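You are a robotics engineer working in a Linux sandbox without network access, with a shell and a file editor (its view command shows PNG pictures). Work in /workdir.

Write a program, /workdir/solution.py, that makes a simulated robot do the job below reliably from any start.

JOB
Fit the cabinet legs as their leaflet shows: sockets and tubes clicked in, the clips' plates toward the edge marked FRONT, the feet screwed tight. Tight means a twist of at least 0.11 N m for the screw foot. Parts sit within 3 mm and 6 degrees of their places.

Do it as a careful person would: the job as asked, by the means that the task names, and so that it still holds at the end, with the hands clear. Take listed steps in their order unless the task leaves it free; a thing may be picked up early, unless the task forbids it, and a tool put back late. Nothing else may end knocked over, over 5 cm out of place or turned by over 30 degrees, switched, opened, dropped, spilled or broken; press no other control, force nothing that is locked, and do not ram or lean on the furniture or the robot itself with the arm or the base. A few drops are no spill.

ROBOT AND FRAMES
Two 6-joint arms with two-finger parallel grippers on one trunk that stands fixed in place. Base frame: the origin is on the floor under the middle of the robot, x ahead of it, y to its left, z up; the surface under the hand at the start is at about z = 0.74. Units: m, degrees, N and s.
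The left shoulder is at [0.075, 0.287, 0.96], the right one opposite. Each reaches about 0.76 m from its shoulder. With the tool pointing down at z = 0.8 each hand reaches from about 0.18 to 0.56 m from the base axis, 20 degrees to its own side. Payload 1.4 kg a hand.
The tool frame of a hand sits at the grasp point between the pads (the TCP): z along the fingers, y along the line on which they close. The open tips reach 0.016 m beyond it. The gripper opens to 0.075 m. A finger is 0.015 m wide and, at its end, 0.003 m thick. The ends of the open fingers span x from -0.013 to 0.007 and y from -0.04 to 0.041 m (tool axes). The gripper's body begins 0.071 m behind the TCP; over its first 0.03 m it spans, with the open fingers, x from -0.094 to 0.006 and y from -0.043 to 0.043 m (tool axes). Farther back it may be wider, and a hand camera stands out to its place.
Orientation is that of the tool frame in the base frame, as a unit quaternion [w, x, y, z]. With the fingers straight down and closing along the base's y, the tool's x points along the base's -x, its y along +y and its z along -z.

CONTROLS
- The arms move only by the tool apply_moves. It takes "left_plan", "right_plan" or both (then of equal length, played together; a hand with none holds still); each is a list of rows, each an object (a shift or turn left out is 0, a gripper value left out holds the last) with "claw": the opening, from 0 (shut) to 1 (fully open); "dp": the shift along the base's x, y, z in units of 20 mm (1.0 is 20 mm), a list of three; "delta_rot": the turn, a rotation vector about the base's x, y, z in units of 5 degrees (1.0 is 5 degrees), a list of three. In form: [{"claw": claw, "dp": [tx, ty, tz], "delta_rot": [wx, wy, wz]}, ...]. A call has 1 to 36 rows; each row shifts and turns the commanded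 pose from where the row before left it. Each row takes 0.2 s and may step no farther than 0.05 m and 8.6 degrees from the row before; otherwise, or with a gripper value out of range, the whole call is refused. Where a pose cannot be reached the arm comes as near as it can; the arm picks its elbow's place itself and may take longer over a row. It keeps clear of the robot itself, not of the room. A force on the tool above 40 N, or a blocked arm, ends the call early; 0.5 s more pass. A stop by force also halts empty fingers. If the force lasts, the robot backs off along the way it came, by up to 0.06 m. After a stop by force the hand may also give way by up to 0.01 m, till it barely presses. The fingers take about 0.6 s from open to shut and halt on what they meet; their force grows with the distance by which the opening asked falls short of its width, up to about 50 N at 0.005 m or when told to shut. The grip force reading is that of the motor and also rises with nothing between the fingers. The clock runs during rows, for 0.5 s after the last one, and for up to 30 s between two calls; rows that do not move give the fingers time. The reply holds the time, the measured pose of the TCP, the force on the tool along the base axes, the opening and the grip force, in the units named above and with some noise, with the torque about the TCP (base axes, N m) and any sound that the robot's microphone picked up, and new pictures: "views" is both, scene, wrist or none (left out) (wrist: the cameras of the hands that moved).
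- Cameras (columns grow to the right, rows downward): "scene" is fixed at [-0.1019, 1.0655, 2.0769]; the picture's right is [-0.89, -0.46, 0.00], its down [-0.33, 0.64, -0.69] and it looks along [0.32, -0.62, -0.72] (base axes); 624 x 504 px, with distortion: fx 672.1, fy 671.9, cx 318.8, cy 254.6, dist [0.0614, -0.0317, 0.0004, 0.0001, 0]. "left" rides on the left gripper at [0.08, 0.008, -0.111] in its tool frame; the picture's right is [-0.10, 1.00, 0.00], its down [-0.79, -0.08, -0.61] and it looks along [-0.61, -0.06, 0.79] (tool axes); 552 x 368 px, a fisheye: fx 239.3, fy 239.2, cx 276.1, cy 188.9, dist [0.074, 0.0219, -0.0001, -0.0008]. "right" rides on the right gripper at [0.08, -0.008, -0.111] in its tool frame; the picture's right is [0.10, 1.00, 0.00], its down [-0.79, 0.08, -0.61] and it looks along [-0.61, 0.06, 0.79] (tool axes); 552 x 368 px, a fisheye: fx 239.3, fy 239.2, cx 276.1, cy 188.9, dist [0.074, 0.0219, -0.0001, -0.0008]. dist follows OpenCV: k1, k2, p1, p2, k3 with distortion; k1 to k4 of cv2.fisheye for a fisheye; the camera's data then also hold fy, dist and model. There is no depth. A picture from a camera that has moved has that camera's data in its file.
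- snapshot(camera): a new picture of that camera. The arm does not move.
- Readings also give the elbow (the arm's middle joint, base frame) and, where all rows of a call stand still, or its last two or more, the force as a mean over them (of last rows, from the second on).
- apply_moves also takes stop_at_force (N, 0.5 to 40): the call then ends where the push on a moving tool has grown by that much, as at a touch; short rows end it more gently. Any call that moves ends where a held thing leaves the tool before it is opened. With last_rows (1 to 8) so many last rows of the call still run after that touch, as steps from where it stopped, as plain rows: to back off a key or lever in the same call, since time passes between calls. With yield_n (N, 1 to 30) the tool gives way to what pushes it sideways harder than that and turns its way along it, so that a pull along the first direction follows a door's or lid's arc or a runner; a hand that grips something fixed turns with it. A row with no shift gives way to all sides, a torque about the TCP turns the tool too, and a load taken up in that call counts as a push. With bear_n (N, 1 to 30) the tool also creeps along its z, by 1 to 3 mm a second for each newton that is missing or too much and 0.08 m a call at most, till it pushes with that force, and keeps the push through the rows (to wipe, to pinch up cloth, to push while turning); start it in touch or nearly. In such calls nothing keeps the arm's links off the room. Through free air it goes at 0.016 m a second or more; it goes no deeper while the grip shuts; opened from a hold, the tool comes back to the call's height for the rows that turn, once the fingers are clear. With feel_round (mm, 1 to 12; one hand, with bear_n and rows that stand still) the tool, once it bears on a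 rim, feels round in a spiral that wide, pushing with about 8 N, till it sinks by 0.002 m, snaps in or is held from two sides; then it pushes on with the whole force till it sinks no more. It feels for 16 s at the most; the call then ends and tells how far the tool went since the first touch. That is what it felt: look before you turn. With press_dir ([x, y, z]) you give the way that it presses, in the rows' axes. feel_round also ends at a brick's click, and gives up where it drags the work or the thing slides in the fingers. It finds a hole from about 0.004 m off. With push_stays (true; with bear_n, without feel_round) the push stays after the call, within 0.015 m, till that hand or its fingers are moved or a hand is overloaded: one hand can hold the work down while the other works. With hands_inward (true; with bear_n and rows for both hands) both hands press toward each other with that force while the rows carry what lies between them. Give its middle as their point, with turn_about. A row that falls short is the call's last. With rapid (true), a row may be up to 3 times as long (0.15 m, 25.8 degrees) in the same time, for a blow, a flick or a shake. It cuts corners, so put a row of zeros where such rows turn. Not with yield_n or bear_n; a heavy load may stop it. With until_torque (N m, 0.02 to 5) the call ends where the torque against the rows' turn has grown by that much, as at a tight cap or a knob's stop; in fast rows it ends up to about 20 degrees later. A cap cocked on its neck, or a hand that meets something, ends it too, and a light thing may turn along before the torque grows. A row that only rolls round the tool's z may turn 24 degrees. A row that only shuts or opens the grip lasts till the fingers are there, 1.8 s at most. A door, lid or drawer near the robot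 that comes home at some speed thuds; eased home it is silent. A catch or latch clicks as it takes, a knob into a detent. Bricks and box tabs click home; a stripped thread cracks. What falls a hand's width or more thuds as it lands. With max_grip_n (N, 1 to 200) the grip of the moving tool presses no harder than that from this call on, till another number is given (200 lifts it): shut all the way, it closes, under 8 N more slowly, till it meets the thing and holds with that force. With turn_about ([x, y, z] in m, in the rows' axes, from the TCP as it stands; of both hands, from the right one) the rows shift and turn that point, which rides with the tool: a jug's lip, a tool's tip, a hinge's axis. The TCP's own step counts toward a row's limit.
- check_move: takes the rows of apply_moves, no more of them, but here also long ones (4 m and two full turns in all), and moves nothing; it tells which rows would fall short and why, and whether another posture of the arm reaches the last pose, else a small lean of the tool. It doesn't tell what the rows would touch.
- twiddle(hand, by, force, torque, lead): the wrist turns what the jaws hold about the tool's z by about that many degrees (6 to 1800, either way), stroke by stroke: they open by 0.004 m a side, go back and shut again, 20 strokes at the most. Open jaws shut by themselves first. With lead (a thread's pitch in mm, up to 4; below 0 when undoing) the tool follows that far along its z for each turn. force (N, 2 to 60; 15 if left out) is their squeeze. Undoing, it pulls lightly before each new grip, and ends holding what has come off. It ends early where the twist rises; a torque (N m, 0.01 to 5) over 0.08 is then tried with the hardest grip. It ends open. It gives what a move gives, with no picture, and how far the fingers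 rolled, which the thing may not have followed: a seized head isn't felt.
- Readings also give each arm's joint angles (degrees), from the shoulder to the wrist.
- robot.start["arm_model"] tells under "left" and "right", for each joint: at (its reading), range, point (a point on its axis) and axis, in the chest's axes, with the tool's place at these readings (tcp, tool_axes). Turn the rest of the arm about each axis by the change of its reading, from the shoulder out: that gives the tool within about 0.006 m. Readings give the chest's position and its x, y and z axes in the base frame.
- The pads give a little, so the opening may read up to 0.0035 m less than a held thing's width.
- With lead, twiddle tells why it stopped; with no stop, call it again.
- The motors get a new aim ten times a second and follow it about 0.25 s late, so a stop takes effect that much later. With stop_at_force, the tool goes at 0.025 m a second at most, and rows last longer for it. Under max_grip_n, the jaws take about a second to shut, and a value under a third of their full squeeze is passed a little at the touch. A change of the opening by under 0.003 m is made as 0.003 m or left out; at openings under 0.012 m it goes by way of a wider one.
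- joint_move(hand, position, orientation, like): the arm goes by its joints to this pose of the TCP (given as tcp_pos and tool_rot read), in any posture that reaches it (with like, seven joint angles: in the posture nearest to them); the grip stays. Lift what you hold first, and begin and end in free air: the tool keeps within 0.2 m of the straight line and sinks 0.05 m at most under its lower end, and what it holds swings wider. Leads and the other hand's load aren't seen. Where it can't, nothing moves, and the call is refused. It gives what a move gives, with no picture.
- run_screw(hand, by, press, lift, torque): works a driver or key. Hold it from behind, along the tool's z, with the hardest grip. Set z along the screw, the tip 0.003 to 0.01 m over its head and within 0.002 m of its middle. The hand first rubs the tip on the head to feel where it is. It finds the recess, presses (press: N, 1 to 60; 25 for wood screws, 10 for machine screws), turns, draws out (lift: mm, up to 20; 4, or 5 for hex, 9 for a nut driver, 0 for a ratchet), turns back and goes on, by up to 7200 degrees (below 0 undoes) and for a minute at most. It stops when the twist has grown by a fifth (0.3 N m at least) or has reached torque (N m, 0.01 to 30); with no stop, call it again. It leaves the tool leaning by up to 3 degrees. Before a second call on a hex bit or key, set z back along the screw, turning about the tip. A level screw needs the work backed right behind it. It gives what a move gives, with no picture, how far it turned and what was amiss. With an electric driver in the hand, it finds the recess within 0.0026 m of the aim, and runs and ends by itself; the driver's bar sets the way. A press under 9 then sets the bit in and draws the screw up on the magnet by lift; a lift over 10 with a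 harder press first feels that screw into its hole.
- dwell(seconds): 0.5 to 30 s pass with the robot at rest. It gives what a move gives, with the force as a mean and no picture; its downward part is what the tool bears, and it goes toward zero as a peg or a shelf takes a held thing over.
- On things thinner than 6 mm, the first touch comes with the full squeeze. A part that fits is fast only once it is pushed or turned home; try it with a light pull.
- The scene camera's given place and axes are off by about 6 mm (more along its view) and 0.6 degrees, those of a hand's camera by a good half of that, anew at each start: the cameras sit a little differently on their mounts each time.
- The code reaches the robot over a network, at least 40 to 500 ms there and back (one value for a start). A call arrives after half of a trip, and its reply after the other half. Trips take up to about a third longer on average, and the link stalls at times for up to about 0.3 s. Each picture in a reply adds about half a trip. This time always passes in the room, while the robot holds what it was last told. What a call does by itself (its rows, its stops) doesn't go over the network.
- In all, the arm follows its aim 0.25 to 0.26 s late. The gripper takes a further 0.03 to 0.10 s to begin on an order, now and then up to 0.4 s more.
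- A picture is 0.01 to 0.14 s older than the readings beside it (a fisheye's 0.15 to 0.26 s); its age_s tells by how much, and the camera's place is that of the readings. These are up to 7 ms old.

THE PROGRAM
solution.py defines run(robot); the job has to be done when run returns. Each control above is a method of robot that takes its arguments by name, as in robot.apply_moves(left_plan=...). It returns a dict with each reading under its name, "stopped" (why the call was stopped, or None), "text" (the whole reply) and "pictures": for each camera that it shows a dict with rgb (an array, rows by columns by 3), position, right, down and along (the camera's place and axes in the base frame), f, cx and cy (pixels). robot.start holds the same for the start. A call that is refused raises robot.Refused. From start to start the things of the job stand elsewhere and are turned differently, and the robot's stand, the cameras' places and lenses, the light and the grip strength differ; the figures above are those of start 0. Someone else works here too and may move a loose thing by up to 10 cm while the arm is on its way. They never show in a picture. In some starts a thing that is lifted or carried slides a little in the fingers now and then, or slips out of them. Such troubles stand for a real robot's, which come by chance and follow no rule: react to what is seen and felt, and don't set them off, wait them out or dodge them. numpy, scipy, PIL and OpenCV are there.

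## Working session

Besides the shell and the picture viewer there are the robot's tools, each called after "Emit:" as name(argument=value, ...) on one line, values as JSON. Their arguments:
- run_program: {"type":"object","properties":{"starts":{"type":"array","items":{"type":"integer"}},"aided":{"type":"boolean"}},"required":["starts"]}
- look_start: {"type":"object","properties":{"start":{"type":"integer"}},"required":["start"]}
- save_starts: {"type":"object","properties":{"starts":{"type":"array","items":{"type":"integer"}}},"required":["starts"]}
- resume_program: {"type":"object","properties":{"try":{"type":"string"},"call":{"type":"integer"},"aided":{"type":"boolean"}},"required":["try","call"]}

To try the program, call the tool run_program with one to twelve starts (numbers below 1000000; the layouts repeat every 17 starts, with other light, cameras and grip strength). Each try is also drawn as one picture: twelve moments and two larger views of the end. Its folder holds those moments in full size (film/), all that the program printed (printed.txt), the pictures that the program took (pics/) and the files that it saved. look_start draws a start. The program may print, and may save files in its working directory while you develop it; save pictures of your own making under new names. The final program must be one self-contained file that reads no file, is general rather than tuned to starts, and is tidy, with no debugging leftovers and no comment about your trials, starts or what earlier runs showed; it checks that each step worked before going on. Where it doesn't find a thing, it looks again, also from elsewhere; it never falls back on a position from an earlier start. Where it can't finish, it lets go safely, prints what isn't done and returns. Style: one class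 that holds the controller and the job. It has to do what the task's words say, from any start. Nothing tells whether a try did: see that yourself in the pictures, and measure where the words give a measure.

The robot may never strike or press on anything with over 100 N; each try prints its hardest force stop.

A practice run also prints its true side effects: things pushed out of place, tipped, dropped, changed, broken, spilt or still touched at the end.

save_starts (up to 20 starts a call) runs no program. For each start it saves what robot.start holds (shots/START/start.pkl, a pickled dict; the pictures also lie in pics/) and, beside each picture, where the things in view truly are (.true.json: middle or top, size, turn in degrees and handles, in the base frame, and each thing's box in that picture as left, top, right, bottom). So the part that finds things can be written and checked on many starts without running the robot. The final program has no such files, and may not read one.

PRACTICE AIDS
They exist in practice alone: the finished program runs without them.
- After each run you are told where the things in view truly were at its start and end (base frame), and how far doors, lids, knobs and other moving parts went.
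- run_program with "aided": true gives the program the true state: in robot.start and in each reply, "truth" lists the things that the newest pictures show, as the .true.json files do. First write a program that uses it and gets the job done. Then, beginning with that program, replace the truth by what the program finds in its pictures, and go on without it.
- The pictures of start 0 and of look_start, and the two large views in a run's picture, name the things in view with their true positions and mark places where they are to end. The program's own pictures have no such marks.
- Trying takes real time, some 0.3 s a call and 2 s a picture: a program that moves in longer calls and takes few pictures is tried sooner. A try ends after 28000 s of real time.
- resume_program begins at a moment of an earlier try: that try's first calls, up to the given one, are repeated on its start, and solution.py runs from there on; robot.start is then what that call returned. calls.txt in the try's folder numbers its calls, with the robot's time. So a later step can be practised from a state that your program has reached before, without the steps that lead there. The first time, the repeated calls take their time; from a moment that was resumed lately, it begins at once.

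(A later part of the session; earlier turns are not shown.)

```bash
cd /workdir && cat src/model.py src/colour.py src/c1_motion.py
```

```text
from src.shape import *


def distance(solids, points):
    """How far points are from the solids; negative inside. Bores count as filled."""
    nearest = np.full(points.shape[:-1], np.inf)
    for solid in solids:
        if solid[0] == "box":
            gap = np.maximum(solid[1] - points, points - solid[2])
        else:
            _, x, y, radius, _, low, high = solid
            gap = np.stack([np.hypot(points[..., 0] - x, points[..., 1] - y) - radius,
                            np.maximum(low - points[..., 2], points[..., 2] - high)], -1)
        nearest = np.minimum(nearest, np.linalg.norm(np.maximum(gap, 0), axis=-1) + np.minimum(gap.max(-1), 0))
    return nearest


def surface(solids):
    """Points spread over the outside of the solids."""
    points = []
    for solid in solids:
        if solid[0] == "box":
            points += itertools.product(*zip(solid[1], solid[2]))
            continue
        _, x, y, radius, _, low, high = solid
        for a in np.linspace(0, 2 * np.pi, 4 if radius < 0.005 else 12, endpoint=False):
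            points += [(x + radius * np.cos(a), y + radius * np.sin(a), z)
                       for z in np.linspace(low, high, 2 + int((high - low) / 0.03))]
    return np.array(points)


# ---------------------------------------------------------------- the kit and the gripper (mm)

TABLE = 0.74
PANEL_TOP = TABLE + 0.018
LEGS = np.array([[-0.125, -0.072], [0.125, -0.072], [-0.125, 0.072], [0.125, 0.072]])  # the front pair first
LEG_NAMES = ("first front", "second front", "first back", "second back")
PEGS = np.array([[-0.014, -0.014], [-0.014, 0.014], [0.014, -0.014], [0.014, 0.014]])
HOLES = np.c_[(LEGS[:, None] + PEGS).reshape(-1, 2), np.zeros(16)]
LABEL = np.array(list(itertools.product((-0.05, -0.045, 0.045, 0.05), (-0.107, -0.099, -0.091), [0])))

SOLIDS = {
    "socket": [cylinder(29, 9, 13), cylinder(18.85, 13, 37.6)]
    + [cylinder(4.4, 0, 9, x=x, y=y) for x, y in 1000 * PEGS],
    "tube": [cylinder(13.8, 0, 23), cylinder(15.85, 23, 84.3)],
    "clip": [cylinder(20.9, 0, 15.7, 16.6), box((-5.7, 5.7), (-32.3, -20), (0, 15.7)),
             box((-20.7, 20.7), (-35.8, -32.3), (0, 21.7))],
    "foot": [cylinder(9, 0, 25), cylinder(23.85, 25, 36.8)],
    "panel": [box((-170.2, 170.2), (-118.3, 118.3), (-17, 0))],
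    "block": [box((-60, 60), (-60, 60), (0, 26.5))]}
RINGS = {"socket": [(0.0142, 0.0376 * UP)], "tube": [(0.0105, 0.0843 * UP)], "foot": [(0.0188, 0.0378 * UP)],
         "panel": [(0.0047, hole) for hole in HOLES]}
COLOURS = ("grey", "orange", "wood", "white", "green")
COLOUR = {"socket": "grey", "tube": "grey", "foot": "grey", "clip": "orange", "block": "wood", "panel": "white"}
SURFACES = {kind: surface(solids) for kind, solids in SOLIDS.items()}
CORES = {kind: np.vstack([points, (points + points.mean(0)) / 2]) for kind, points in SURFACES.items()}


def resting(kind, x=0.0, y=0.0, lift=0.0):
    """The pose of a thing turned by so many degrees, lying on a level surface with its middle over the origin."""
    pose = turn(x * DEG, y * DEG)
    points = apply(pose, SURFACES[kind])
    return shift(*-points.mean(0)[:2], lift - points[:, 2].min()) @ pose


# The ways each thing can lie, the proper one first, and in how many headings to look for it.
RESTS = {"block": [(resting("block"), 25)],
         "socket": [(resting("socket"), 1), (resting("socket", 112), 12), (resting("socket", 180), 1)],
         "tube": [(resting("tube"), 1), (resting("tube", 90), 24)],
         "foot": [(resting("foot"), 1), (resting("foot", 59), 12), (resting("foot", 90), 12),
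                  (resting("foot", 180), 1), (resting("foot", lift=0.007), 1)],
         "clip": [(resting("clip"), 24), (resting("clip", 174), 24), (resting("clip", 90), 12),
                  (resting("clip", y=90), 12), (resting("clip", y=-90), 12)]}
ORDER = ("socket", "tube", "clip", "foot")
COUNTS = {"socket": 4, "tube": 4, "foot": 4, "clip": 2, "block": 1}

# Sections of a finger: place along it, its two edges and its thickness.
FINGER = np.array([[16, -2, 7, 3], [0, -13, 7, 6], [-20, -30, 7, 11], [-40, -56, 7, 18],
                   [-55, -85, 7, 25], [-71, -90, 7, 25]]) / 1000
ROBOT_STAND = [box((-100, 163), (-435, 435), (813, 851))] + [
    cylinder(56, 851, 990, x=60, y=y) for y in (-300, 300)]


def hand_spheres(gap):
    """Middles and radii of spheres that fill out the gripper at this opening, in the tool frame."""
    spheres = []
    for z in np.array([16, 8, 0, -10, -20, -30, -40, -47, -55, -71]) / 1000:
        low, high, thick = (np.interp(-z, -FINGER[:, 0], FINGER[:, k]) for k in (1, 2, 3))
        section = [(x, y, 0) for x in (low, high) for y in (0, thick)]
        section += [(x, thick / 2, thick / 2) for x in np.linspace(
            low + thick / 2, high - thick / 2, int((high - low) / max(thick, 0.008)) + 1)]
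        spheres += [(x, side * (gap / 2 + y), z, radius) for x, y, radius in section for side in (-1, 1)]
    spheres += [(x, y, -0.088, 0.019) for x in np.linspace(-0.08, -0.008, 4) for y in np.linspace(-0.034, 0.034, 4)]
    spheres += [(-0.044, 0, z, 0.038) for z in (-0.125, -0.166)]
    spheres += [(x, 0, -0.135, 0.014) for x in (0, 0.03, 0.055)] + [(0.085, 0, -0.122, 0.024)]
    return np.array(spheres)


def hand_mask(lens, mount, gap):
    """Where a hand's camera sees its own gripper, or nothing."""
    rows, columns = np.mgrid[:lens["size"][0], :lens["size"][1]]
    mask = (np.hypot(columns - lens["cx"], rows - lens["cy"]) > 1.15 * lens["f"]).astype(np.uint8)
    mask[:2] = mask[-2:] = 1
    hulls = [list(itertools.product((-0.094, 0.006), (-0.05, 0, 0.05), (-0.066, -0.13)))]
    for side, i in itertools.product((-1, 1), range(len(FINGER) - 1)):
        hulls.append([(x, side * (gap / 2 + y), z) for z, low, high, thick in FINGER[i:i + 2]
                      for x in (low, high) for y in (0, thick)])
    for hull in hulls:
        corners = project(lens, apply(inverse(mount), hull)).round().astype(np.int32)
        cv2.fillConvexPoly(mask, cv2.convexHull(corners), 1)
    return cv2.dilate(mask, np.ones((7, 7), np.uint8)).astype(np.float32)


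def tool_pose(place, yaw=0.0, lean=0.0):
    """The tool at a place; with a lean the fingers point away from the camera's side."""
    return frame(place) @ turn(z=yaw) @ turn(y=-np.asarray(lean)) @ FINGERS_DOWN


CELL = 0.005
MAP_CORNER = np.array([0.1, -0.8, TABLE + CELL / 2])
SPACE = (MAP_CORNER + CELL * np.moveaxis(np.mgrid[:150, :280, :22], 0, -1)).astype(np.float32)
MAP = SPACE[:, :, 0].astype(float)
OPEN = 0.075


HOME = 0.0012  # a part that is no higher over its seat is home

# How each part is held and fitted: the width between the pads, the height of their touch on the part and how far
# beyond the TCP it lies, the grip; its turns that look the same; the height of its seat over the panel; how far
# over the seat it first meets its place, and how far over it it may be let go; the least, the best and the
# greatest lean of the tool in fitting it.
PARTS = {
    "socket": SimpleNamespace(width=0.0377, height=0.030, beyond=0.007, grip=50, symmetry=4, seat=-0.009,
                              entry=0.009, stays=HOME, leans=np.array([18, 35, 52]) * DEG),
    "tube": SimpleNamespace(width=0.0317, height=0.068, beyond=0.005, grip=50, symmetry=24, seat=0.005,
                            entry=0.0235, stays=HOME, leans=np.array([-22, 10, 52]) * DEG),
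    "clip": SimpleNamespace(width=0.0418, height=0.011, beyond=0.0105, grip=50, symmetry=1, seat=0.0286,
                            entry=0.0607, stays=0.045, leans=np.array([-22, 10, 42]) * DEG),
    "foot": SimpleNamespace(width=0.0477, height=0.031, beyond=0.009, grip=30, symmetry=24, seat=0.0702,
                            entry=0.019, stays=0.017, leans=np.array([-22, 5, 52]) * DEG)}
SLACK = 0.018  # the fingers open by so much more than a part's width
RISE = 0.035  # the hand comes and goes so high over its work
PITCH = 0.003
THREAD = 0.012  # a foot that is set into its tube stands so far over its seat
STROKE_STEP = 8 * DEG
STIFFNESS = np.array([300, 300, 160, 11, 11, 8])  # of the joints, N m per radian
DRAG = np.array([0.05, 0.23, 0.13, 0.44, 0.51, 0.55]) * DEG  # how far friction holds each joint behind its aim


def grasps_of(kind):
    """Poses of the tool in a part's frame, and a number that grasps share if the part's symmetry makes them alike."""
    part = PARTS[kind]
    around, lean = np.mgrid[:24, -15:16].reshape(2, -1)
    tools = tool_pose(part.height * UP, around * 15 * DEG, lean * 10 * DEG) @ shift(-0.001, 0, -part.beyond)
    able = np.full(len(tools), True)
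    for gap, least in ((part.width + 0.004, 0.0015), (part.width + SLACK, 0.004)):
        spheres = hand_spheres(gap)
        able &= (distance(SOLIDS[kind], apply(tools, spheres[:, :3])) - spheres[:, 3]).min(1) > least
    families = np.unique((around % (24 // part.symmetry) + 24 * lean)[able], return_inverse=True)[1]
    return tools[able], families


GRASPS = {kind: grasps_of(kind) for kind in PARTS}
from src.model import *


# ---------------------------------------------------------------- colours

def colour_maps(rgb, white):
    """For each colour of thing, an image that rises across its outline, and one that says where it is."""
    rgb = rgb.astype(np.float32) / white.astype(np.float32)
    red, green, blue = np.moveaxis(rgb, -1, 0)
    light, greenness = rgb.mean(2), cv2.GaussianBlur(green - (red + blue) / 2, (0, 0), 0.8)
    table = (greenness > 0.06 * light) & (greenness < 0.14 * light) & (light > 0.25)
    gain = 0.6 / np.percentile(light[table], 60) if table.sum() > 4000 else 1.0
    light, greenness, redness, warmth = (np.float32(gain) * a for a in (light, greenness, red - green, red - blue))
    edges = {"light": light, "grey": light + 3 * greenness + 1.5 * np.maximum(redness - 0.05, 0),
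             "orange": 0.6 - redness, "wood": 0.6 - warmth, "white": 1.2 - light + 5 * greenness}
    light, greenness, redness, warmth, grey = (
        cv2.GaussianBlur(a, (0, 0), 0.8) for a in (light, greenness, redness, warmth, edges["grey"]))
    level = light + 0.05
    masks = {"grey": (0.56 - grey) / 0.14, "orange": (redness / level - 0.25) / 0.2,
             "wood": np.minimum(warmth / level - 0.18, 0.3 - redness / level) / 0.08,
             "white": np.minimum((light - 0.4) / 0.1, (0.065 - greenness / level) / 0.02),
             "green": np.minimum((light - 0.15) / 0.1, (greenness / level - 0.045) / 0.02)}
    return edges, (255 * np.clip(np.stack([masks[colour] for colour in COLOURS], -1), 0, 1)).astype(np.uint8)
from src.model import *


class LegFitter:
    """The controller and the job."""

    def __init__(self, robot):
        self.robot = robot
        self.reply = robot.start
        self.random = np.random.default_rng(0)
        self.errors = {hand: ERROR_MEAN.copy() for hand in HANDS}
        self.play = {hand: np.zeros(6) for hand in HANDS}
        self.aim = {hand: self.reading(hand) for hand in HANDS}
        self.joints = {hand: backward(hand, self.aim[hand]) for hand in HANDS}
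        self.lead = {hand: np.zeros(6) for hand in HANDS}
        self.held = {hand: None for hand in HANDS}
        self.mounts = {hand: [] for hand in HANDS}
        self.lens = {}
        self.white = {}
        self.views = []
        self.panel = None
        self.loose = []
        self.fitted = {}
        self.leaning = {}
        self.tight = set()
        self.unsure = set()
        self.heard = ""
        self.table = None
        self.doubtful = None
        self.set_heights(np.where(MAP[..., 0] > 0.56, 1.05, 0.85))
        for hand in HANDS:
            self.look(hand, robot.start["pictures"][hand])

    # ------------------------------------------------------------ talking to the robot

    def call(self, name, **arguments):
        reply = getattr(self.robot, name)(**arguments)
        self.called(name, reply)  # DBG
        if "left_tcp_pos" in reply:
            self.reply = reply
            self.heard += " ".join(line for line in reply["text"].splitlines() if line.startswith("heard"))
            for hand in HANDS:
                q = backward(hand, self.reading(hand))
                if np.isfinite(q).all():
                    moved = (q - self.joints[hand]) / np.maximum(-ERROR_MEAN[6:12], 1e-3)
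                    self.play[hand], self.joints[hand] = np.clip(self.play[hand] + moved, -1, 1), q
        return reply

    def reading(self, hand):
        w, x, y, z = self.reply[hand + "_tool_rot"]
        return frame(self.reply[hand + "_tcp_pos"], Rotation.from_quat([x, y, z, w]).as_matrix())

    def tool(self, hand):
        """Where the tool truly is."""
        return true_tool(hand, self.joints[hand], self.play[hand], self.errors[hand])

    def gap(self, hand):
        return self.reply[hand + "_finger_gap"]

    def command_for(self, hand, tools, rounds=3):
        """What to command so that the tool truly gets to these poses."""
        commands = tools
        for _ in range(rounds):
            q = backward(hand, commands)
            step = inverse(true_tool(hand, q, self.play[hand], self.errors[hand])) @ tools
            commands = commands @ np.where(np.isfinite(step), step, np.eye(4))
        return commands

    def follow(self, hand, commands, **options):
        """Plays commanded poses as rows; tells why they were stopped, if they were."""
        last, rows = self.aim[hand], []
        for command in commands:
            step = untwist(inverse(last) @ command)
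            count = int(max(np.linalg.norm(step[:3]) / 0.045, np.linalg.norm(step[3:]) / (8.3 * DEG))) + 1
            rows += list(blend(last, command, np.arange(1, count + 1) / count))
            last = command
        for first in range(0, len(rows), 36):
            poses = [self.aim[hand]] + rows[first:first + 36]
            plan = [{"dp": ((b[:3, 3] - a[:3, 3]) / 0.02).tolist(),
                     "delta_rot": (rotvec(b[:3, :3] @ a[:3, :3].T) / (5 * DEG)).tolist()}
                    for a, b in zip(poses, poses[1:])]
            stopped = self.call("apply_moves", **{hand + "_plan": plan}, **options)["stopped"]
            self.aim[hand] = self.reading(hand) if stopped else poses[-1]
            if stopped:
                self.show(hand, "STOP")  # DBG
                return stopped
        return None

    def steer(self, hand, tools, push=0.0, **options):
        """Leads the tool through poses. The commands run ahead by the joints' friction, and bend the soft joints
        just so far that the tool, if it is held at these poses, pushes straight down with so many newtons."""
        q = backward(hand, self.command_for(hand, tools))
        if not np.isfinite(q).all():
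            return "out of reach"
        leads = [np.clip((backward(hand, self.aim[hand]) - self.joints[hand]) / DRAG, -1, 1)]
        for step in np.diff(q, axis=0, prepend=self.joints[hand][None]):
            leads.append(np.clip(np.nan_to_num(leads[-1]) + 8 * step / DRAG, -1, 1))
        links = link_frames(hand, q)
        levers = np.stack([(links[j][:, :3, :3] @ JOINT_AXES[j]
                            * np.cross(UP, links[6][:, :3, 3] - links[j][:, :3, 3])).sum(-1) for j in range(6)], -1)
        self.lead[hand] = DRAG * leads[-1]
        commands = list(forward(hand, q + DRAG * leads[1:] + push * levers / STIFFNESS))
        return self.follow(hand, commands + commands[-1:] * 2, **options)

    def glide(self, hand, goal, push=0.0, step=0.012):
        """A straight move of the tool."""
        start = self.tool(hand)
        way = untwist(inverse(start) @ goal)
        count = int(max(np.linalg.norm(way[:3]) / step, np.linalg.norm(way[3:]) / (5 * DEG))) + 1
        return self.steer(hand, blend(start, goal, np.arange(1, count + 1) / count), push)

    def trim(self, hand):
        """In free air, brings the aim as it is reckoned here into line with where the arm has come to rest."""
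        aim, rest = self.aim[hand], forward(hand, self.joints[hand] + self.lead[hand])
        self.aim[hand] = blend(aim, rest, 0.3 if np.linalg.norm(aim[:3, 3] - rest[:3, 3]) < 0.004 else 1.0)

    def settle(self, hand, goal, within=0.0005):
        """A straight move through free air, corrected till the tool rests at the goal."""
        self.glide(hand, goal)
        for _ in range(6):
            miss = np.linalg.norm((goal[:3, 3] - self.tool(hand)[:3, 3]) * [1, 1, 0.5])
            if not within < miss < 0.008:
                return
            self.trim(hand)
            self.glide(hand, goal)

    def grip(self, hand, force):
        self.call("apply_moves", **{hand + "_plan": [{"claw": 0.0}]}, max_grip_n=force)

    def open(self, hand, gap=OPEN):
        self.call("apply_moves", **{hand + "_plan": [{"claw": min(gap / OPEN, 1.0)}]})
        self.held[hand] = None

    # ------------------------------------------------------------ keeping clear

    def set_heights(self, heights):
        """Takes the heights of all that is not part of the job, and works out the distances from it."""
        levels = MAP_CORNER[2] + CELL * np.arange(70)
        self.heights = heights
        self.field = CELL * (ndimage.distance_transform_edt(levels > heights[..., None]) - 0.5).astype(np.float32)

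    def assembly(self, panel):
        """Kind and pose of the panel and of the parts that are fitted to it."""
        return [SimpleNamespace(kind="panel", pose=panel)] + [
            SimpleNamespace(kind=kind, pose=panel @ seat) for (kind, _), seat in self.fitted.items()]

    def things(self, but=None):
        """Everything of known shape that is not in a hand."""
        if self.panel is None:
            return []
        return self.assembly(self.panel) + [thing for thing in self.loose if thing is not but]

    def room(self, points, things):
        """How far points are from the table, the things and all else on it."""
        cells = np.moveaxis((points - MAP_CORNER) / CELL, -1, 0)
        room = np.minimum(ndimage.map_coordinates(self.field, cells, order=1, mode="nearest"), points[..., 2] - TABLE)
        for thing in things:
            local = apply(inverse(thing.pose), points)
            near = (local ** 2).sum(-1) < (np.linalg.norm(SURFACES[thing.kind], axis=1).max() + 0.07) ** 2
            if near.any():
                room[near] = np.minimum(room[near], distance(SOLIDS[thing.kind], local[near]))
        return room

    def middle(self):
        """The middle of the work, sideways."""
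        return -0.18 if self.panel is None else self.panel[1, 3]

    def bounds(self, hand):
        """Where an arm must not go: to the other arm, and into the room beside the work."""
        y, far = 1000 * self.middle(), 2000
        if hand == "left":
            return [box((-far, far), (-far, -310), (0, far)), box((150, far), (y + 580, far), (0, far))]
        return [box((-far, far), (y + 300, far), (0, far)), box((150, far), (-far, y - 680), (0, far))]

    def reach(self, hand, tools):
        """How far the joints stay from their ends at these poses."""
        reach = joint_margin(backward(hand, tools))
        near = reach > -12 * DEG
        reach[near] = joint_margin(backward(hand, self.command_for(hand, tools[near], 1)))
        return reach

    def clearance(self, hand, tools, gap, things=None, load=None):
        """The least room round the arm, and round its load, at each of these poses."""
        things = self.things() if things is None else things
        spheres = hand_spheres(gap)
        points, radii = apply(tools, spheres[:, :3]), spheres[:, 3]
        if load is not None:
            points = np.concatenate([points, apply(tools @ load.grasp, SURFACES[load.kind])], 1)
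            radii = np.pad(radii, (0, points.shape[1] - len(radii)))
        links = link_frames(hand, np.nan_to_num(backward(hand, tools)))
        shoulder, elbow, wrist = (links[j][:, None, :3, 3] for j in (1, 2, 3))
        upper = elbow - shoulder
        along = np.clip(((points - shoulder) * upper).sum(-1) / LINKS[2, 2] ** 2, 0, 1)[..., None]
        own = np.minimum(np.linalg.norm(points - shoulder - along * upper, axis=-1) - 0.039,
                         distance(ROBOT_STAND, points))
        forearm = elbow + np.linspace(0, 1, 5)[:, None] * (wrist - elbow)
        points, radii = np.concatenate([points, forearm], 1), np.append(radii, [0.045] * 5)
        room = np.minimum(self.room(points, things), distance(self.bounds(hand), points))
        room[:, :-5] = np.minimum(room[:, :-5], own)
        return (room - radii).min(1)

    def route(self, hand, goal):
        """Joint angles along a clear way to the goal, or None."""
        ends = np.array([backward(hand, self.aim[hand]), backward(hand, self.command_for(hand, goal))])
        if not np.isfinite(ends).all():
            return None

        def room(q):
            return self.clearance(hand, true_tool(hand, q, 0, self.errors[hand]), self.gap(hand), load=self.held[hand])

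        def between(a, b):
            count = int(np.abs((b - a) * [1, 1, 1, 0.6, 0.6, 0.3]).max() / (2 * DEG)) + 2
            return a + np.linspace(0, 1, count)[:, None] * (b - a)

        def clear(i, j):
            q = between(nodes[i], nodes[j])
            gone = np.linalg.norm(forward(hand, q)[:, None, :3, 3] - forward(hand, ends)[:, :3, 3], axis=-1)
            return (room(q) > np.minimum(0.016, (at_ends - 0.002 + 0.2 * gone).min(1))).all()

        at_ends, nodes = room(ends), ends
        if clear(0, 1):
            return [between(*ends)]
        for spread in (0.3, 1.0, 2.0):
            share = np.clip(self.random.uniform(-0.5, 1.5, (90, 1)), 0, 1)
            tools = forward(hand, ends[0] + share * (ends[1] - ends[0]))
            tools[:, :3, 3] += self.random.normal(0, 0.03 * spread, (90, 3)) + self.random.uniform(0, 0.13, (90, 1)) * UP
            extra = backward(hand, tools @ twist(self.random.normal(0, 0.2 * spread, (90, 6)) * [0, 0, 0, 1, 1, 2]))
            extra = extra[joint_margin(extra) > 3 * DEG]
            nodes = np.vstack([ends, extra[room(extra) > 0.022][:30]])
            cost, checked = np.linalg.norm((nodes[:, None] - nodes) * [1, 1, 1, 0.5, 0.5, 0.3], axis=-1) + 0.1, set()
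            for _ in range(50):
                lengths, before = shortest_path(cost, indices=1, return_predecessors=True)
                if np.isinf(lengths[0]):
                    break
                way = [0]
                while way[-1] != 1:
                    way.append(before[way[-1]])
                for i, j in zip(way, way[1:]):
                    if (i, j) not in checked and not clear(i, j):
                        cost[i, j] = cost[j, i] = np.inf
                        break
                    checked.add((i, j))
                else:
                    return [between(nodes[i], nodes[j]) for i, j in zip(way, way[1:])]
        return None

    def travel(self, hand, goal):
        """Takes the tool to the goal by a clear way, with the other arm out of it; tells whether it got there."""
        self.park(HANDS[hand == "left"])
        return self.swing(hand, goal)

    def swing(self, hand, goal):
        stretches = self.route(hand, goal)
        if stretches is None:
            self.log("no route", hand, goal[:3, 3])  # DBG
            return False
        q = np.vstack([q[::-2][::-1] for q in stretches])
        if self.steer(hand, true_tool(hand, q, self.play[hand], self.errors[hand])):
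            return False
        self.trim(hand)
        return True

    def park(self, hand):
        y = np.clip(self.middle() + 0.43, 0.29, 0.42) if hand == "left" else -0.45
        goal = tool_pose([0.25, y, 1.0], np.arctan2(y - ARM_BASE[hand][1], 0.19), 0.1)
        return np.linalg.norm(self.tool(hand)[:3, 3] - goal[:3, 3]) < 0.03 or self.swing(hand, goal)
```

```bash
cd /workdir && cat src/c2_sight.py src/c4_plan.py
```

```text
from src.model import *


class LegFitter:

    # ------------------------------------------------------------ pictures and calibration

    def look(self, hand, picture=None):
        """Takes a picture with a hand's camera."""
        if picture is None:
            picture = self.call("snapshot", camera=hand)["pictures"][hand]
        axes = Rotation.from_matrix(np.array([picture["right"], picture["down"], picture["along"]]).T)
        camera = frame(picture["position"], axes.as_matrix())
        self.mounts[hand].append(inverse(self.reading(hand)) @ camera)
        self.lens[hand] = {key: picture[key] for key in ("model", "f", "fy", "cx", "cy", "dist")}
        self.lens[hand]["size"] = picture["rgb"].shape
        read = frame(self.reading(hand)[:3, 3], (camera @ inverse(self.given_mount(hand)))[:3, :3])
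        view = SimpleNamespace(hand=hand, rgb=picture["rgb"], lens=self.lens[hand], q=backward(hand, read),
                               play=self.play[hand], gap=self.gap(hand), seen=None)
        self.place_view(view)
        if self.white:
            self.develop(view)
        else:
            self.views.append(view)
        self.looked(view)  # DBG
        return view

    def given_mount(self, hand):
        mounts = np.array(self.mounts[hand])
        return frame(mounts[:, :3, 3].mean(0), Rotation.from_matrix(mounts[:, :3, :3]).mean().as_matrix())

    def mount(self, hand):
        """The camera's true pose in the tool frame."""
        return self.given_mount(hand) @ twist(self.errors[hand][54:])

    def place_view(self, view):
        view.tool = true_tool(view.hand, view.q, view.play, self.errors[view.hand])
        view.pose = view.tool @ self.mount(view.hand)

    def develop(self, view):
        """Works out a picture's colours, and where the robot hides the table in it."""
        view.edges, view.masks = colour_maps(view.rgb, self.white[view.hand])
        rows, columns = view.rgb.shape[:2]
        ways = rays(view.lens, np.stack(np.meshgrid(np.arange(1, columns, 3), np.arange(1, rows, 3)), -1))
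        stand = np.isfinite(first_hit(ROBOT_STAND, view.pose[:3, 3], ways @ view.pose[:3, :3].T))
        stand = cv2.resize(cv2.dilate(stand.astype(np.float32), np.ones((5, 5))), (columns, rows))
        view.blind = (stand + hand_mask(view.lens, self.mount(view.hand), view.gap) > 0.5).astype(np.uint8)

    def colours_at(self, views, points):
        """The colours that the pictures show at the points, where the gripper does not hide them."""
        colours = [np.zeros((0, 3))]
        for view in views:
            pixels = project(view.lens, apply(inverse(view.pose), points))
            hidden = sample(hand_mask(view.lens, self.mount(view.hand), view.gap), pixels)
            colours.append(sample(view.rgb, pixels)[hidden < 0.5])
        return np.vstack(colours)

    def balance_colours(self):
        """Takes the panel's top for white."""
        points = apply(self.panel, 0.02 * np.mgrid[-4:5, -3:4, :1].reshape(3, -1).T)
        self.white = {hand: np.median(self.colours_at(self.sightings(hand), points), axis=0) for hand in HANDS}
        for view in self.views:
            self.develop(view)

    def look_around(self, hand, points, count, earlier=(), lowest=0.86):
        """Yields pictures that show the points from ways that the earlier ones did not."""
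        number = 2500
        tools = tool_pose(points[self.random.integers(len(points), size=number)],
                          self.random.uniform(-2.6, 2.6, number), self.random.uniform(-0.35, 0.65, number))
        tools = tools @ shift(self.random.uniform(-0.06, 0.03, number), self.random.normal(0, 0.07, number),
                              -self.random.uniform(0.11, 0.27, number))
        tools = tools[(self.reach(hand, tools) > 7 * DEG) & (tools[:, 2, 3] > lowest)][:400]
        tools = tools[self.clearance(hand, tools, OPEN) > 0.02]
        cameras = np.concatenate([tools @ self.mount(hand)] + [view.pose[None] for view in earlier])
        local = apply(inverse(cameras), points)
        hidden = sample(hand_mask(self.lens[hand], self.mount(hand), OPEN), project(self.lens[hand], local))
        ways = unit(cameras[:, None, :3, 3] - points)
        hidden += [first_hit(ROBOT_STAND, eye, points - eye) < 1 for eye in cameras[:, :3, 3]]
        worth = ((hidden < 0.5) * np.minimum(1, 0.3 / np.linalg.norm(local, axis=-1)) ** 2
                 * np.clip(4 * (ways[..., 2] - 0.35), 0, 1))
        novelty, untried = np.ones(worth.shape), list(range(len(tools)))

        def count_in(i):
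            novelty[:] *= 1 - 0.9 * worth[i] * np.exp(-((ways - ways[i]) ** 2).sum(-1) / 0.25)

        for i in range(len(tools), len(cameras)):
            count_in(i)
        while count and untried:
            best = untried.pop(np.argmax((worth * novelty).sum(1)[untried]))
            if self.travel(hand, tools[best]):
                count_in(best)
                count -= 1
                yield self.look(hand)

    def spots_on_panel(self, view):
        """The dark spots of a picture, and where they would lie at the height of the panel's top."""
        spots = dark_spots(view.rgb)
        ways = rays(view.lens, spots) @ view.pose[:3, :3].T
        spots, ways = spots[ways[:, 2] < -0.15], ways[ways[:, 2] < -0.15]
        return spots, view.pose[:3, 3] + ways * (PANEL_TOP - view.pose[2, 3]) / ways[:, 2:]

    def sight_holes(self, view, panel, groups):
        """Works out the camera's pose over the panel from at least so many of its groups of four holes."""
        camera, (spots, flat) = inverse(panel) @ view.pose, self.spots_on_panel(view)
        flat = apply(inverse(panel), flat)[:, :2]
        holes, pixels = [], []
        for leg, middle in enumerate(LEGS):
            near = np.flatnonzero(np.linalg.norm(flat - middle, axis=1) < 0.055)[:12]
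            for four in map(list, itertools.combinations(near, 4)):
                square = flat[four] - flat[four].mean(0)
                order = 2 * (square[:, 0] > 0) + (square[:, 1] > 0)
                if len(set(order)) == 4 and np.abs(square - PEGS[order]).max() < 0.0055:
                    holes += list(4 * leg + order)
                    pixels += list(spots[four])
                    break
        if len(holes) < 4 * groups:
            return False

        def residuals(x):
            return (project(view.lens, apply(inverse(camera @ twist(x)), HOLES[holes])) - pixels).reshape(len(x), -1)

        x, information = gauss_newton(residuals, np.zeros(6), 8)
        if not np.sqrt(np.mean(residuals(x[None]) ** 2)) < 0.35:
            return False
        view.seen, view.doubt = camera @ twist(x), np.linalg.inv(information) * 0.15 ** 2
        view.holes = holes, np.array(pixels)  # DBG
        return True

    def panel_guesses(self, view):
        """Poses of the panel, but for half a turn, that would explain three groups of spots in a picture."""
        flat = self.spots_on_panel(view)[1]
        groups = np.unique(np.linalg.norm(flat[:, None] - flat, axis=-1) < 0.05, axis=0)
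        for corner, long, short in itertools.permutations([flat[g].mean(0) for g in groups if g.sum() == 4], 3):
            sides = np.linalg.norm([long - corner, short - corner], axis=1) / (2 * LEGS[3])
            if np.abs(sides - 1).max() < 0.25:
                yield frame((long + short) / 2) @ turn(z=np.arctan2(*(long - corner)[1::-1]))

    def sightings(self, hand):
        return [view for view in self.views if view.hand == hand and view.seen is not None]

    def find_panel(self):
        ground = MAP[30:90:6, 90:200:6].reshape(-1, 3)
        searches = [self.look_around(hand, ground, 4) for hand in HANDS * 3]
        for view in itertools.chain(list(self.views), *searches):
            if any(self.sight_holes(view, guess, 3) for guess in self.panel_guesses(view)):
                found = view.pose @ inverse(view.seen)
                self.panel = shift(*found[:2, 3], PANEL_TOP) @ turn(z=heading(found))
                self.fit_errors()
                self.set_heights(np.where(MAP[..., 0] > self.panel[0, 3] + 0.2, 1.05, 0.85))
                return True
        return False

    def calibrate(self, hand):
        """Takes pictures of the holes from many postures, to which the arm's errors are fitted."""
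        for view in self.look_around(hand, apply(self.panel, HOLES), 24):
            guesses = [guess @ turn(z=np.pi * round((heading(self.panel) - heading(guess)) / np.pi))
                       for guess in self.panel_guesses(view)]
            if any(self.sight_holes(view, guess, 2) for guess in guesses + [self.panel]):
                self.fit_errors()
            if len(self.sightings(hand)) >= 11:
                break
        return len(self.sightings(hand)) >= 5

    def face_front(self):
        """Turns the panel's frame so that the blue label lies at its front edge; tells whether that is plain."""
        blue = []
        for side in (self.panel, self.panel @ turn(z=np.pi)):
            seen = self.colours_at(self.views, apply(side, LABEL))
            blue.append(np.median((seen[:, 2] - seen[:, 0]) / (seen[:, 2] + seen[:, 0] + 1)) if len(seen) else np.nan)
        self.log("blue", blue)  # DBG
        if blue[1] > blue[0]:
            self.panel = self.panel @ turn(z=np.pi)
            for view in self.sightings("left") + self.sightings("right"):  # DBG
                view.seen = turn(z=np.pi) @ view.seen  # DBG
        return abs(blue[0] - blue[1]) > 0.08

    def fit_errors(self):
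        sightings = {}
        for hand in HANDS:
            views = self.sightings(hand)
            if views:
                q, mount = np.array([view.q for view in views]), self.given_mount(hand)
                shaken = forward(hand, q[:, None] + np.diag([0.05, 0.04, 0.04, 0.07, 0.08, 0.12]) * DEG)
                shake = untwist(inverse(forward(hand, q) @ mount)[:, None] @ shaken @ mount)
                doubt = (np.array([view.doubt for view in views]) + np.swapaxes(shake, 1, 2) @ shake
                         + np.diag([0.0002] * 3 + [0.03 * DEG] * 3) ** 2)
                sightings[hand] = (q, np.array([view.play for view in views]), gravity_torques(hand, q), mount,
                                   np.array([view.seen for view in views]), np.linalg.inv(np.linalg.cholesky(doubt)))

        def panel(x):
            return self.panel @ shift(0.01 * x[..., 120], 0.01 * x[..., 121]) @ turn(z=0.02 * x[..., 122])

        def errors(x, hand):
            return ERROR_MEAN + ERROR_SPREAD * (x[..., :60] if hand == "left" else x[..., 60:120])

        def residuals(x):
            terms = [x[:, :120], 0.01 * x[:, 120:]]
            for hand, (q, play, torques, mount, seen, weight) in sightings.items():
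                e = errors(x, hand)[:, None]
                cameras = true_tool(hand, q, play, e, torques) @ mount @ twist(e[..., 54:])
                misses = untwist(inverse(cameras) @ panel(x)[:, None] @ seen)
                terms.append((weight @ misses[..., None]).reshape(len(x), -1))
            return np.hstack(terms)

        start = np.concatenate([(self.errors[hand] - ERROR_MEAN) / ERROR_SPREAD for hand in HANDS] + [np.zeros(3)])
        x, _ = gauss_newton(residuals, start, 4)
        self.calibrated = np.sqrt(np.mean(residuals(x[None])[0, 123:] ** 2)), np.linalg.norm(x[:120])  # DBG
        self.errors, self.panel = {hand: errors(x, hand) for hand in HANDS}, panel(x)
        for view in self.views:
            self.place_view(view)

    def survey(self, hand):
        """Takes pictures of the table on a hand's side of the panel."""
        side = 1 if hand == "left" else -1
        ground = MAP[18:125:7, ::7].reshape(-1, 3)
        across = side * (ground[:, 1] - self.panel[1, 3])
        ground = ground[(across > 0.12) & (across < 0.5)]
        return list(self.look_around(hand, ground, 9, self.views))
from src.colour import *


class LegFitter:

    # ------------------------------------------------------------ planning grasps

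    def seat(self, kind, leg):
        """A part's place in the panel's frame."""
        return shift(*LEGS[leg], PARTS[kind].seat)

    def screened(self, hand, tools):
        """Whether the robot's stand comes between the hand's camera and its work at these poses."""
        work, eye = tools[..., None, :3, 3], apply(tools, self.mount(hand)[None, :3, 3]) + RISE * UP
        return distance(ROBOT_STAND, work + np.linspace(0.3, 1, 10)[:, None] * (eye - work)).min(-1) < 0.01

    def strain(self, hand, tools, gap, things, rise=RISE):
        """How awkward it is to work at each pose and to rise from it; inf where that cannot be done.
        Plans keep a margin that a hand may use up once it has its part."""
        cost, margin = np.full(len(tools), np.inf), 0.3 if self.held[hand] else 1.0
        reach = np.minimum(self.reach(hand, tools), self.reach(hand, shift(z=rise) @ tools))
        able = np.flatnonzero((reach > margin * 3 * DEG) & (tools[:, 2, 2] < -0.4))
        if len(able):
            able = able[self.clearance(hand, tools[able], gap, things) > margin * 0.0015]
        if len(able):
            room = self.clearance(hand, shift(z=0.007) @ tools[able], gap, things)
            cost[able] = ((np.maximum(0.012 - room, 0) / 0.005) ** 2
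                          + (np.maximum(12 * DEG - reach[able], 0) / 0.1) ** 2
                          + 1 + tools[able, 2, 2] + 4 * self.screened(hand, tools[able]))
        return cost

    def fitting_strain(self, hand, kind, leg, grasps, things):
        """The same for fitting a part in each grasp."""
        part, tools = PARTS[kind], self.panel @ self.seat(kind, leg) @ grasps
        lean, (least, best, most) = np.arctan2(-tools[:, 2, 0], -tools[:, 2, 2]), part.leans
        cost, able = np.full(len(tools), np.inf), (lean > least) & (lean < most)
        cost[able] = self.strain(hand, tools[able], part.width + SLACK, things, part.entry + 0.022)
        arm = link_frames(hand, np.nan_to_num(backward(hand, tools)))[3][:, :3, 3] - tools[:, :3, 3]
        slant = 1 - unit(arm)[:, 2]
        return cost + ((lean - best) / (22 * DEG)) ** 2 + 4 * slant + 150 * slant ** 2 * (kind != "foot")

    def family_strains(self, kind, strain):
        """For each hand and family of grasps, the least of what strain(hand, grasps) gives."""
        grasps, families = GRASPS[kind]
        least = np.full((2, families.max() + 1), np.inf)
        for row, hand in zip(least, HANDS):
            np.minimum.at(row, families, strain(hand, grasps))
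        return least

    def stations(self, kind, count):
        """Free places where a part could be put down, for the other hand or for a new grasp."""
        places = self.random.uniform([0.22, self.middle() - 0.4, TABLE], [0.56, self.middle() + 0.35, TABLE], (600, 3))
        places[::2] = apply(self.panel, self.random.uniform([-0.075, -0.08, 0], [0.075, 0.08, 0], (300, 3)))
        ring = apply(turn(z=np.arange(8) * np.pi / 4), [[0.04, 0, 0.018], [0.02, 0, 0.018], [0.055, 0, 0.018]])
        room = self.room(places[:, None] + ring.reshape(-1, 3), self.things()).min(1)
        places = places[(room > 0.012) & (self.on_table(places) > 0.07)][:count]
        rests = [rest for rest, _ in RESTS[kind] if apply(rest, SURFACES[kind])[:, 2].min() < 0.001]
        if all(thing.pose[2, 2] > 0.95 for thing in self.loose if thing.kind == kind):
            rests = rests[:1]
        return np.array([frame(place) @ turn(z=self.random.uniform(-np.pi, np.pi)) @ rests[i % 3 and i % len(rests)]
                         for i, place in enumerate(places)]).reshape(-1, 4, 4)

    def plan(self, kind, leg, count):
        """Chooses the part, hand and grasp that lead best to a leg's seat, by way of stations if need be."""
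        (grasps, families), gap = GRASPS[kind], PARTS[kind].width + SLACK
        stations, things, best = self.stations(kind, count), self.things(), None
        handling = np.array([self.family_strains(kind, lambda hand, g: self.strain(hand, pose @ g, gap, things))
                             for pose in stations]).reshape(-1, 2, families.max() + 1)
        for thing in [thing for thing in self.loose if thing.kind == kind]:
            others = self.things(but=thing)
            holding = fitting = self.family_strains(kind, lambda hand, g: self.fitting_strain(hand, kind, leg, g, others))
            for _ in range(4):
                onward = (handling + holding).min((1, 2)) + np.where(stations[:, 2, 2] > 0.95, 2.0, 4.0)
                holding = np.minimum(fitting, (handling + onward[:, None, None]).min(0, initial=np.inf))
            for hand, later in zip(HANDS, holding):
                cost = self.strain(hand, thing.pose @ grasps, gap, others) + later[families]
                cost += 1.5 * getattr(thing, "tries", 0) * self.random.random(len(cost))
                if cost.min() < (best.cost if best else np.inf):
                    best = SimpleNamespace(cost=cost.min(), thing=thing, hand=hand, grasp=grasps[cost.argmin()],
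                                           stations=stations, onward=onward)
        return best

    def picking_strain(self, thing, pose):
        """How awkward the best grasp of a loose part would be if it lay in this pose."""
        tools, others = pose @ GRASPS[thing.kind][0], self.things(but=thing)
        return min(self.strain(hand, tools, PARTS[thing.kind].width + SLACK, others).min() for hand in HANDS)

    def plan_nudge(self, thing):
        """A hand and the two ends of a stroke of its shut fingers that pushes a part to a roomier place, or None."""
        points, others, best = apply(thing.pose, SURFACES[thing.kind]), self.things(but=thing), (np.inf, None)
        middle, low = points.mean(0), points[:, 2].min() + 0.008
        points[:, 2], middle[2] = np.maximum(points[:, 2], low), low
        for angle, length in itertools.product(np.arange(24) * 15 * DEG, (0.015, 0.03, 0.05, 0.08)):
            way = rotation(angle * UP)[:, 0]
            swept = points + length * np.linspace(0.3, 1, 4)[:, None, None] * way
            if self.room(swept, others).min() < 0.002 or self.on_table(middle + length * way) < 0.04:
                continue
            inward = length * way[0] * np.sign(0.4 - middle[0])
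            after = min(self.picking_strain(thing, shift(*length * way) @ thing.pose), 15 if inward > 0 else np.inf)
            after += self.random.random() - 60 * inward
            play = self.random.uniform(0.005, 0.02, (300, 1))
            starts = (frame(middle - way * (((middle - points) @ way).max() + play))
                      @ turn(*self.random.normal(0, 0.4, (2, 300))) @ turn(z=self.random.uniform(-3, 3, 300))
                      @ FINGERS_DOWN @ shift(z=-FINGER[0, 0]))
            ends = frame(way * (play + length)) @ starts
            for hand in HANDS if after < best[0] else ():
                cost = after + self.strain(hand, starts, 0, self.things()) + self.strain(hand, ends, 0, others)
                if cost.min() < best[0]:
                    best = cost.min(), (hand, starts[cost.argmin()], ends[cost.argmin()])
        return best[1]

    def alike(self, kind):
        """The turns after which a part looks the same."""
        return turn(z=np.arange(PARTS[kind].symmetry) * 2 * np.pi / PARTS[kind].symmetry)

    def best_fitting(self, hand, leg):
        """The cost of fitting the held part as it is held, and the turn about its axis that is best for it."""
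        load = self.held[hand]
        turns = self.alike(load.kind)
        cost = self.fitting_strain(hand, load.kind, leg, turns @ inverse(load.grasp), self.things())
        return cost.min(), turns[cost.argmin()]

    def best_stations(self, hand, stations, onwards):
        """Costs and poses for putting the held part down, the best first."""
        load = self.held[hand]
        turns, choices = self.alike(load.kind), []
        for pose, onward in zip(stations, np.minimum(onwards, 50)):
            cost = self.strain(hand, pose @ turns @ inverse(load.grasp), PARTS[load.kind].width + SLACK, self.things())
            if np.isfinite(cost.min()):
                choices.append((cost.min() + onward, pose @ turns[cost.argmin()]))
        return sorted(choices, key=lambda choice: choice[0])

    def longest_stroke(self, leg):
        """The hand that can turn a foot farthest in one go, and the grasps that it passes through, clockwise."""
        part, best = PARTS["foot"], (0, None, None)
        others = [thing for thing in self.things() if thing.kind != "foot" or not self.at_leg(thing, leg)]
        for hand, lean in itertools.product(HANDS, np.arange(-10, 51, 10) * DEG):
            grasps = tool_pose(part.height * UP, -STROKE_STEP * np.arange(90), lean) @ shift(-0.001, 0, -part.beyond)
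            strain = self.strain(hand, self.panel @ self.seat("foot", leg) @ grasps, part.width + SLACK, others, 0.05)
            for limit in (1.0, 2.5, 10.0):
                runs, _ = ndimage.label(strain < limit)
                run = np.flatnonzero(runs == 1 + np.bincount(runs, minlength=2)[1:].argmax())[:30]
                worth = (len(run) - 3) * np.cos(lean) ** 2 / limit
                if worth > best[0]:
                    best = worth, hand, grasps[run]
        return best[1:]

    def at_leg(self, thing, leg):
        return np.linalg.norm(apply(inverse(self.panel), thing.pose[:3, 3])[:2] - LEGS[leg]) < 0.01
```

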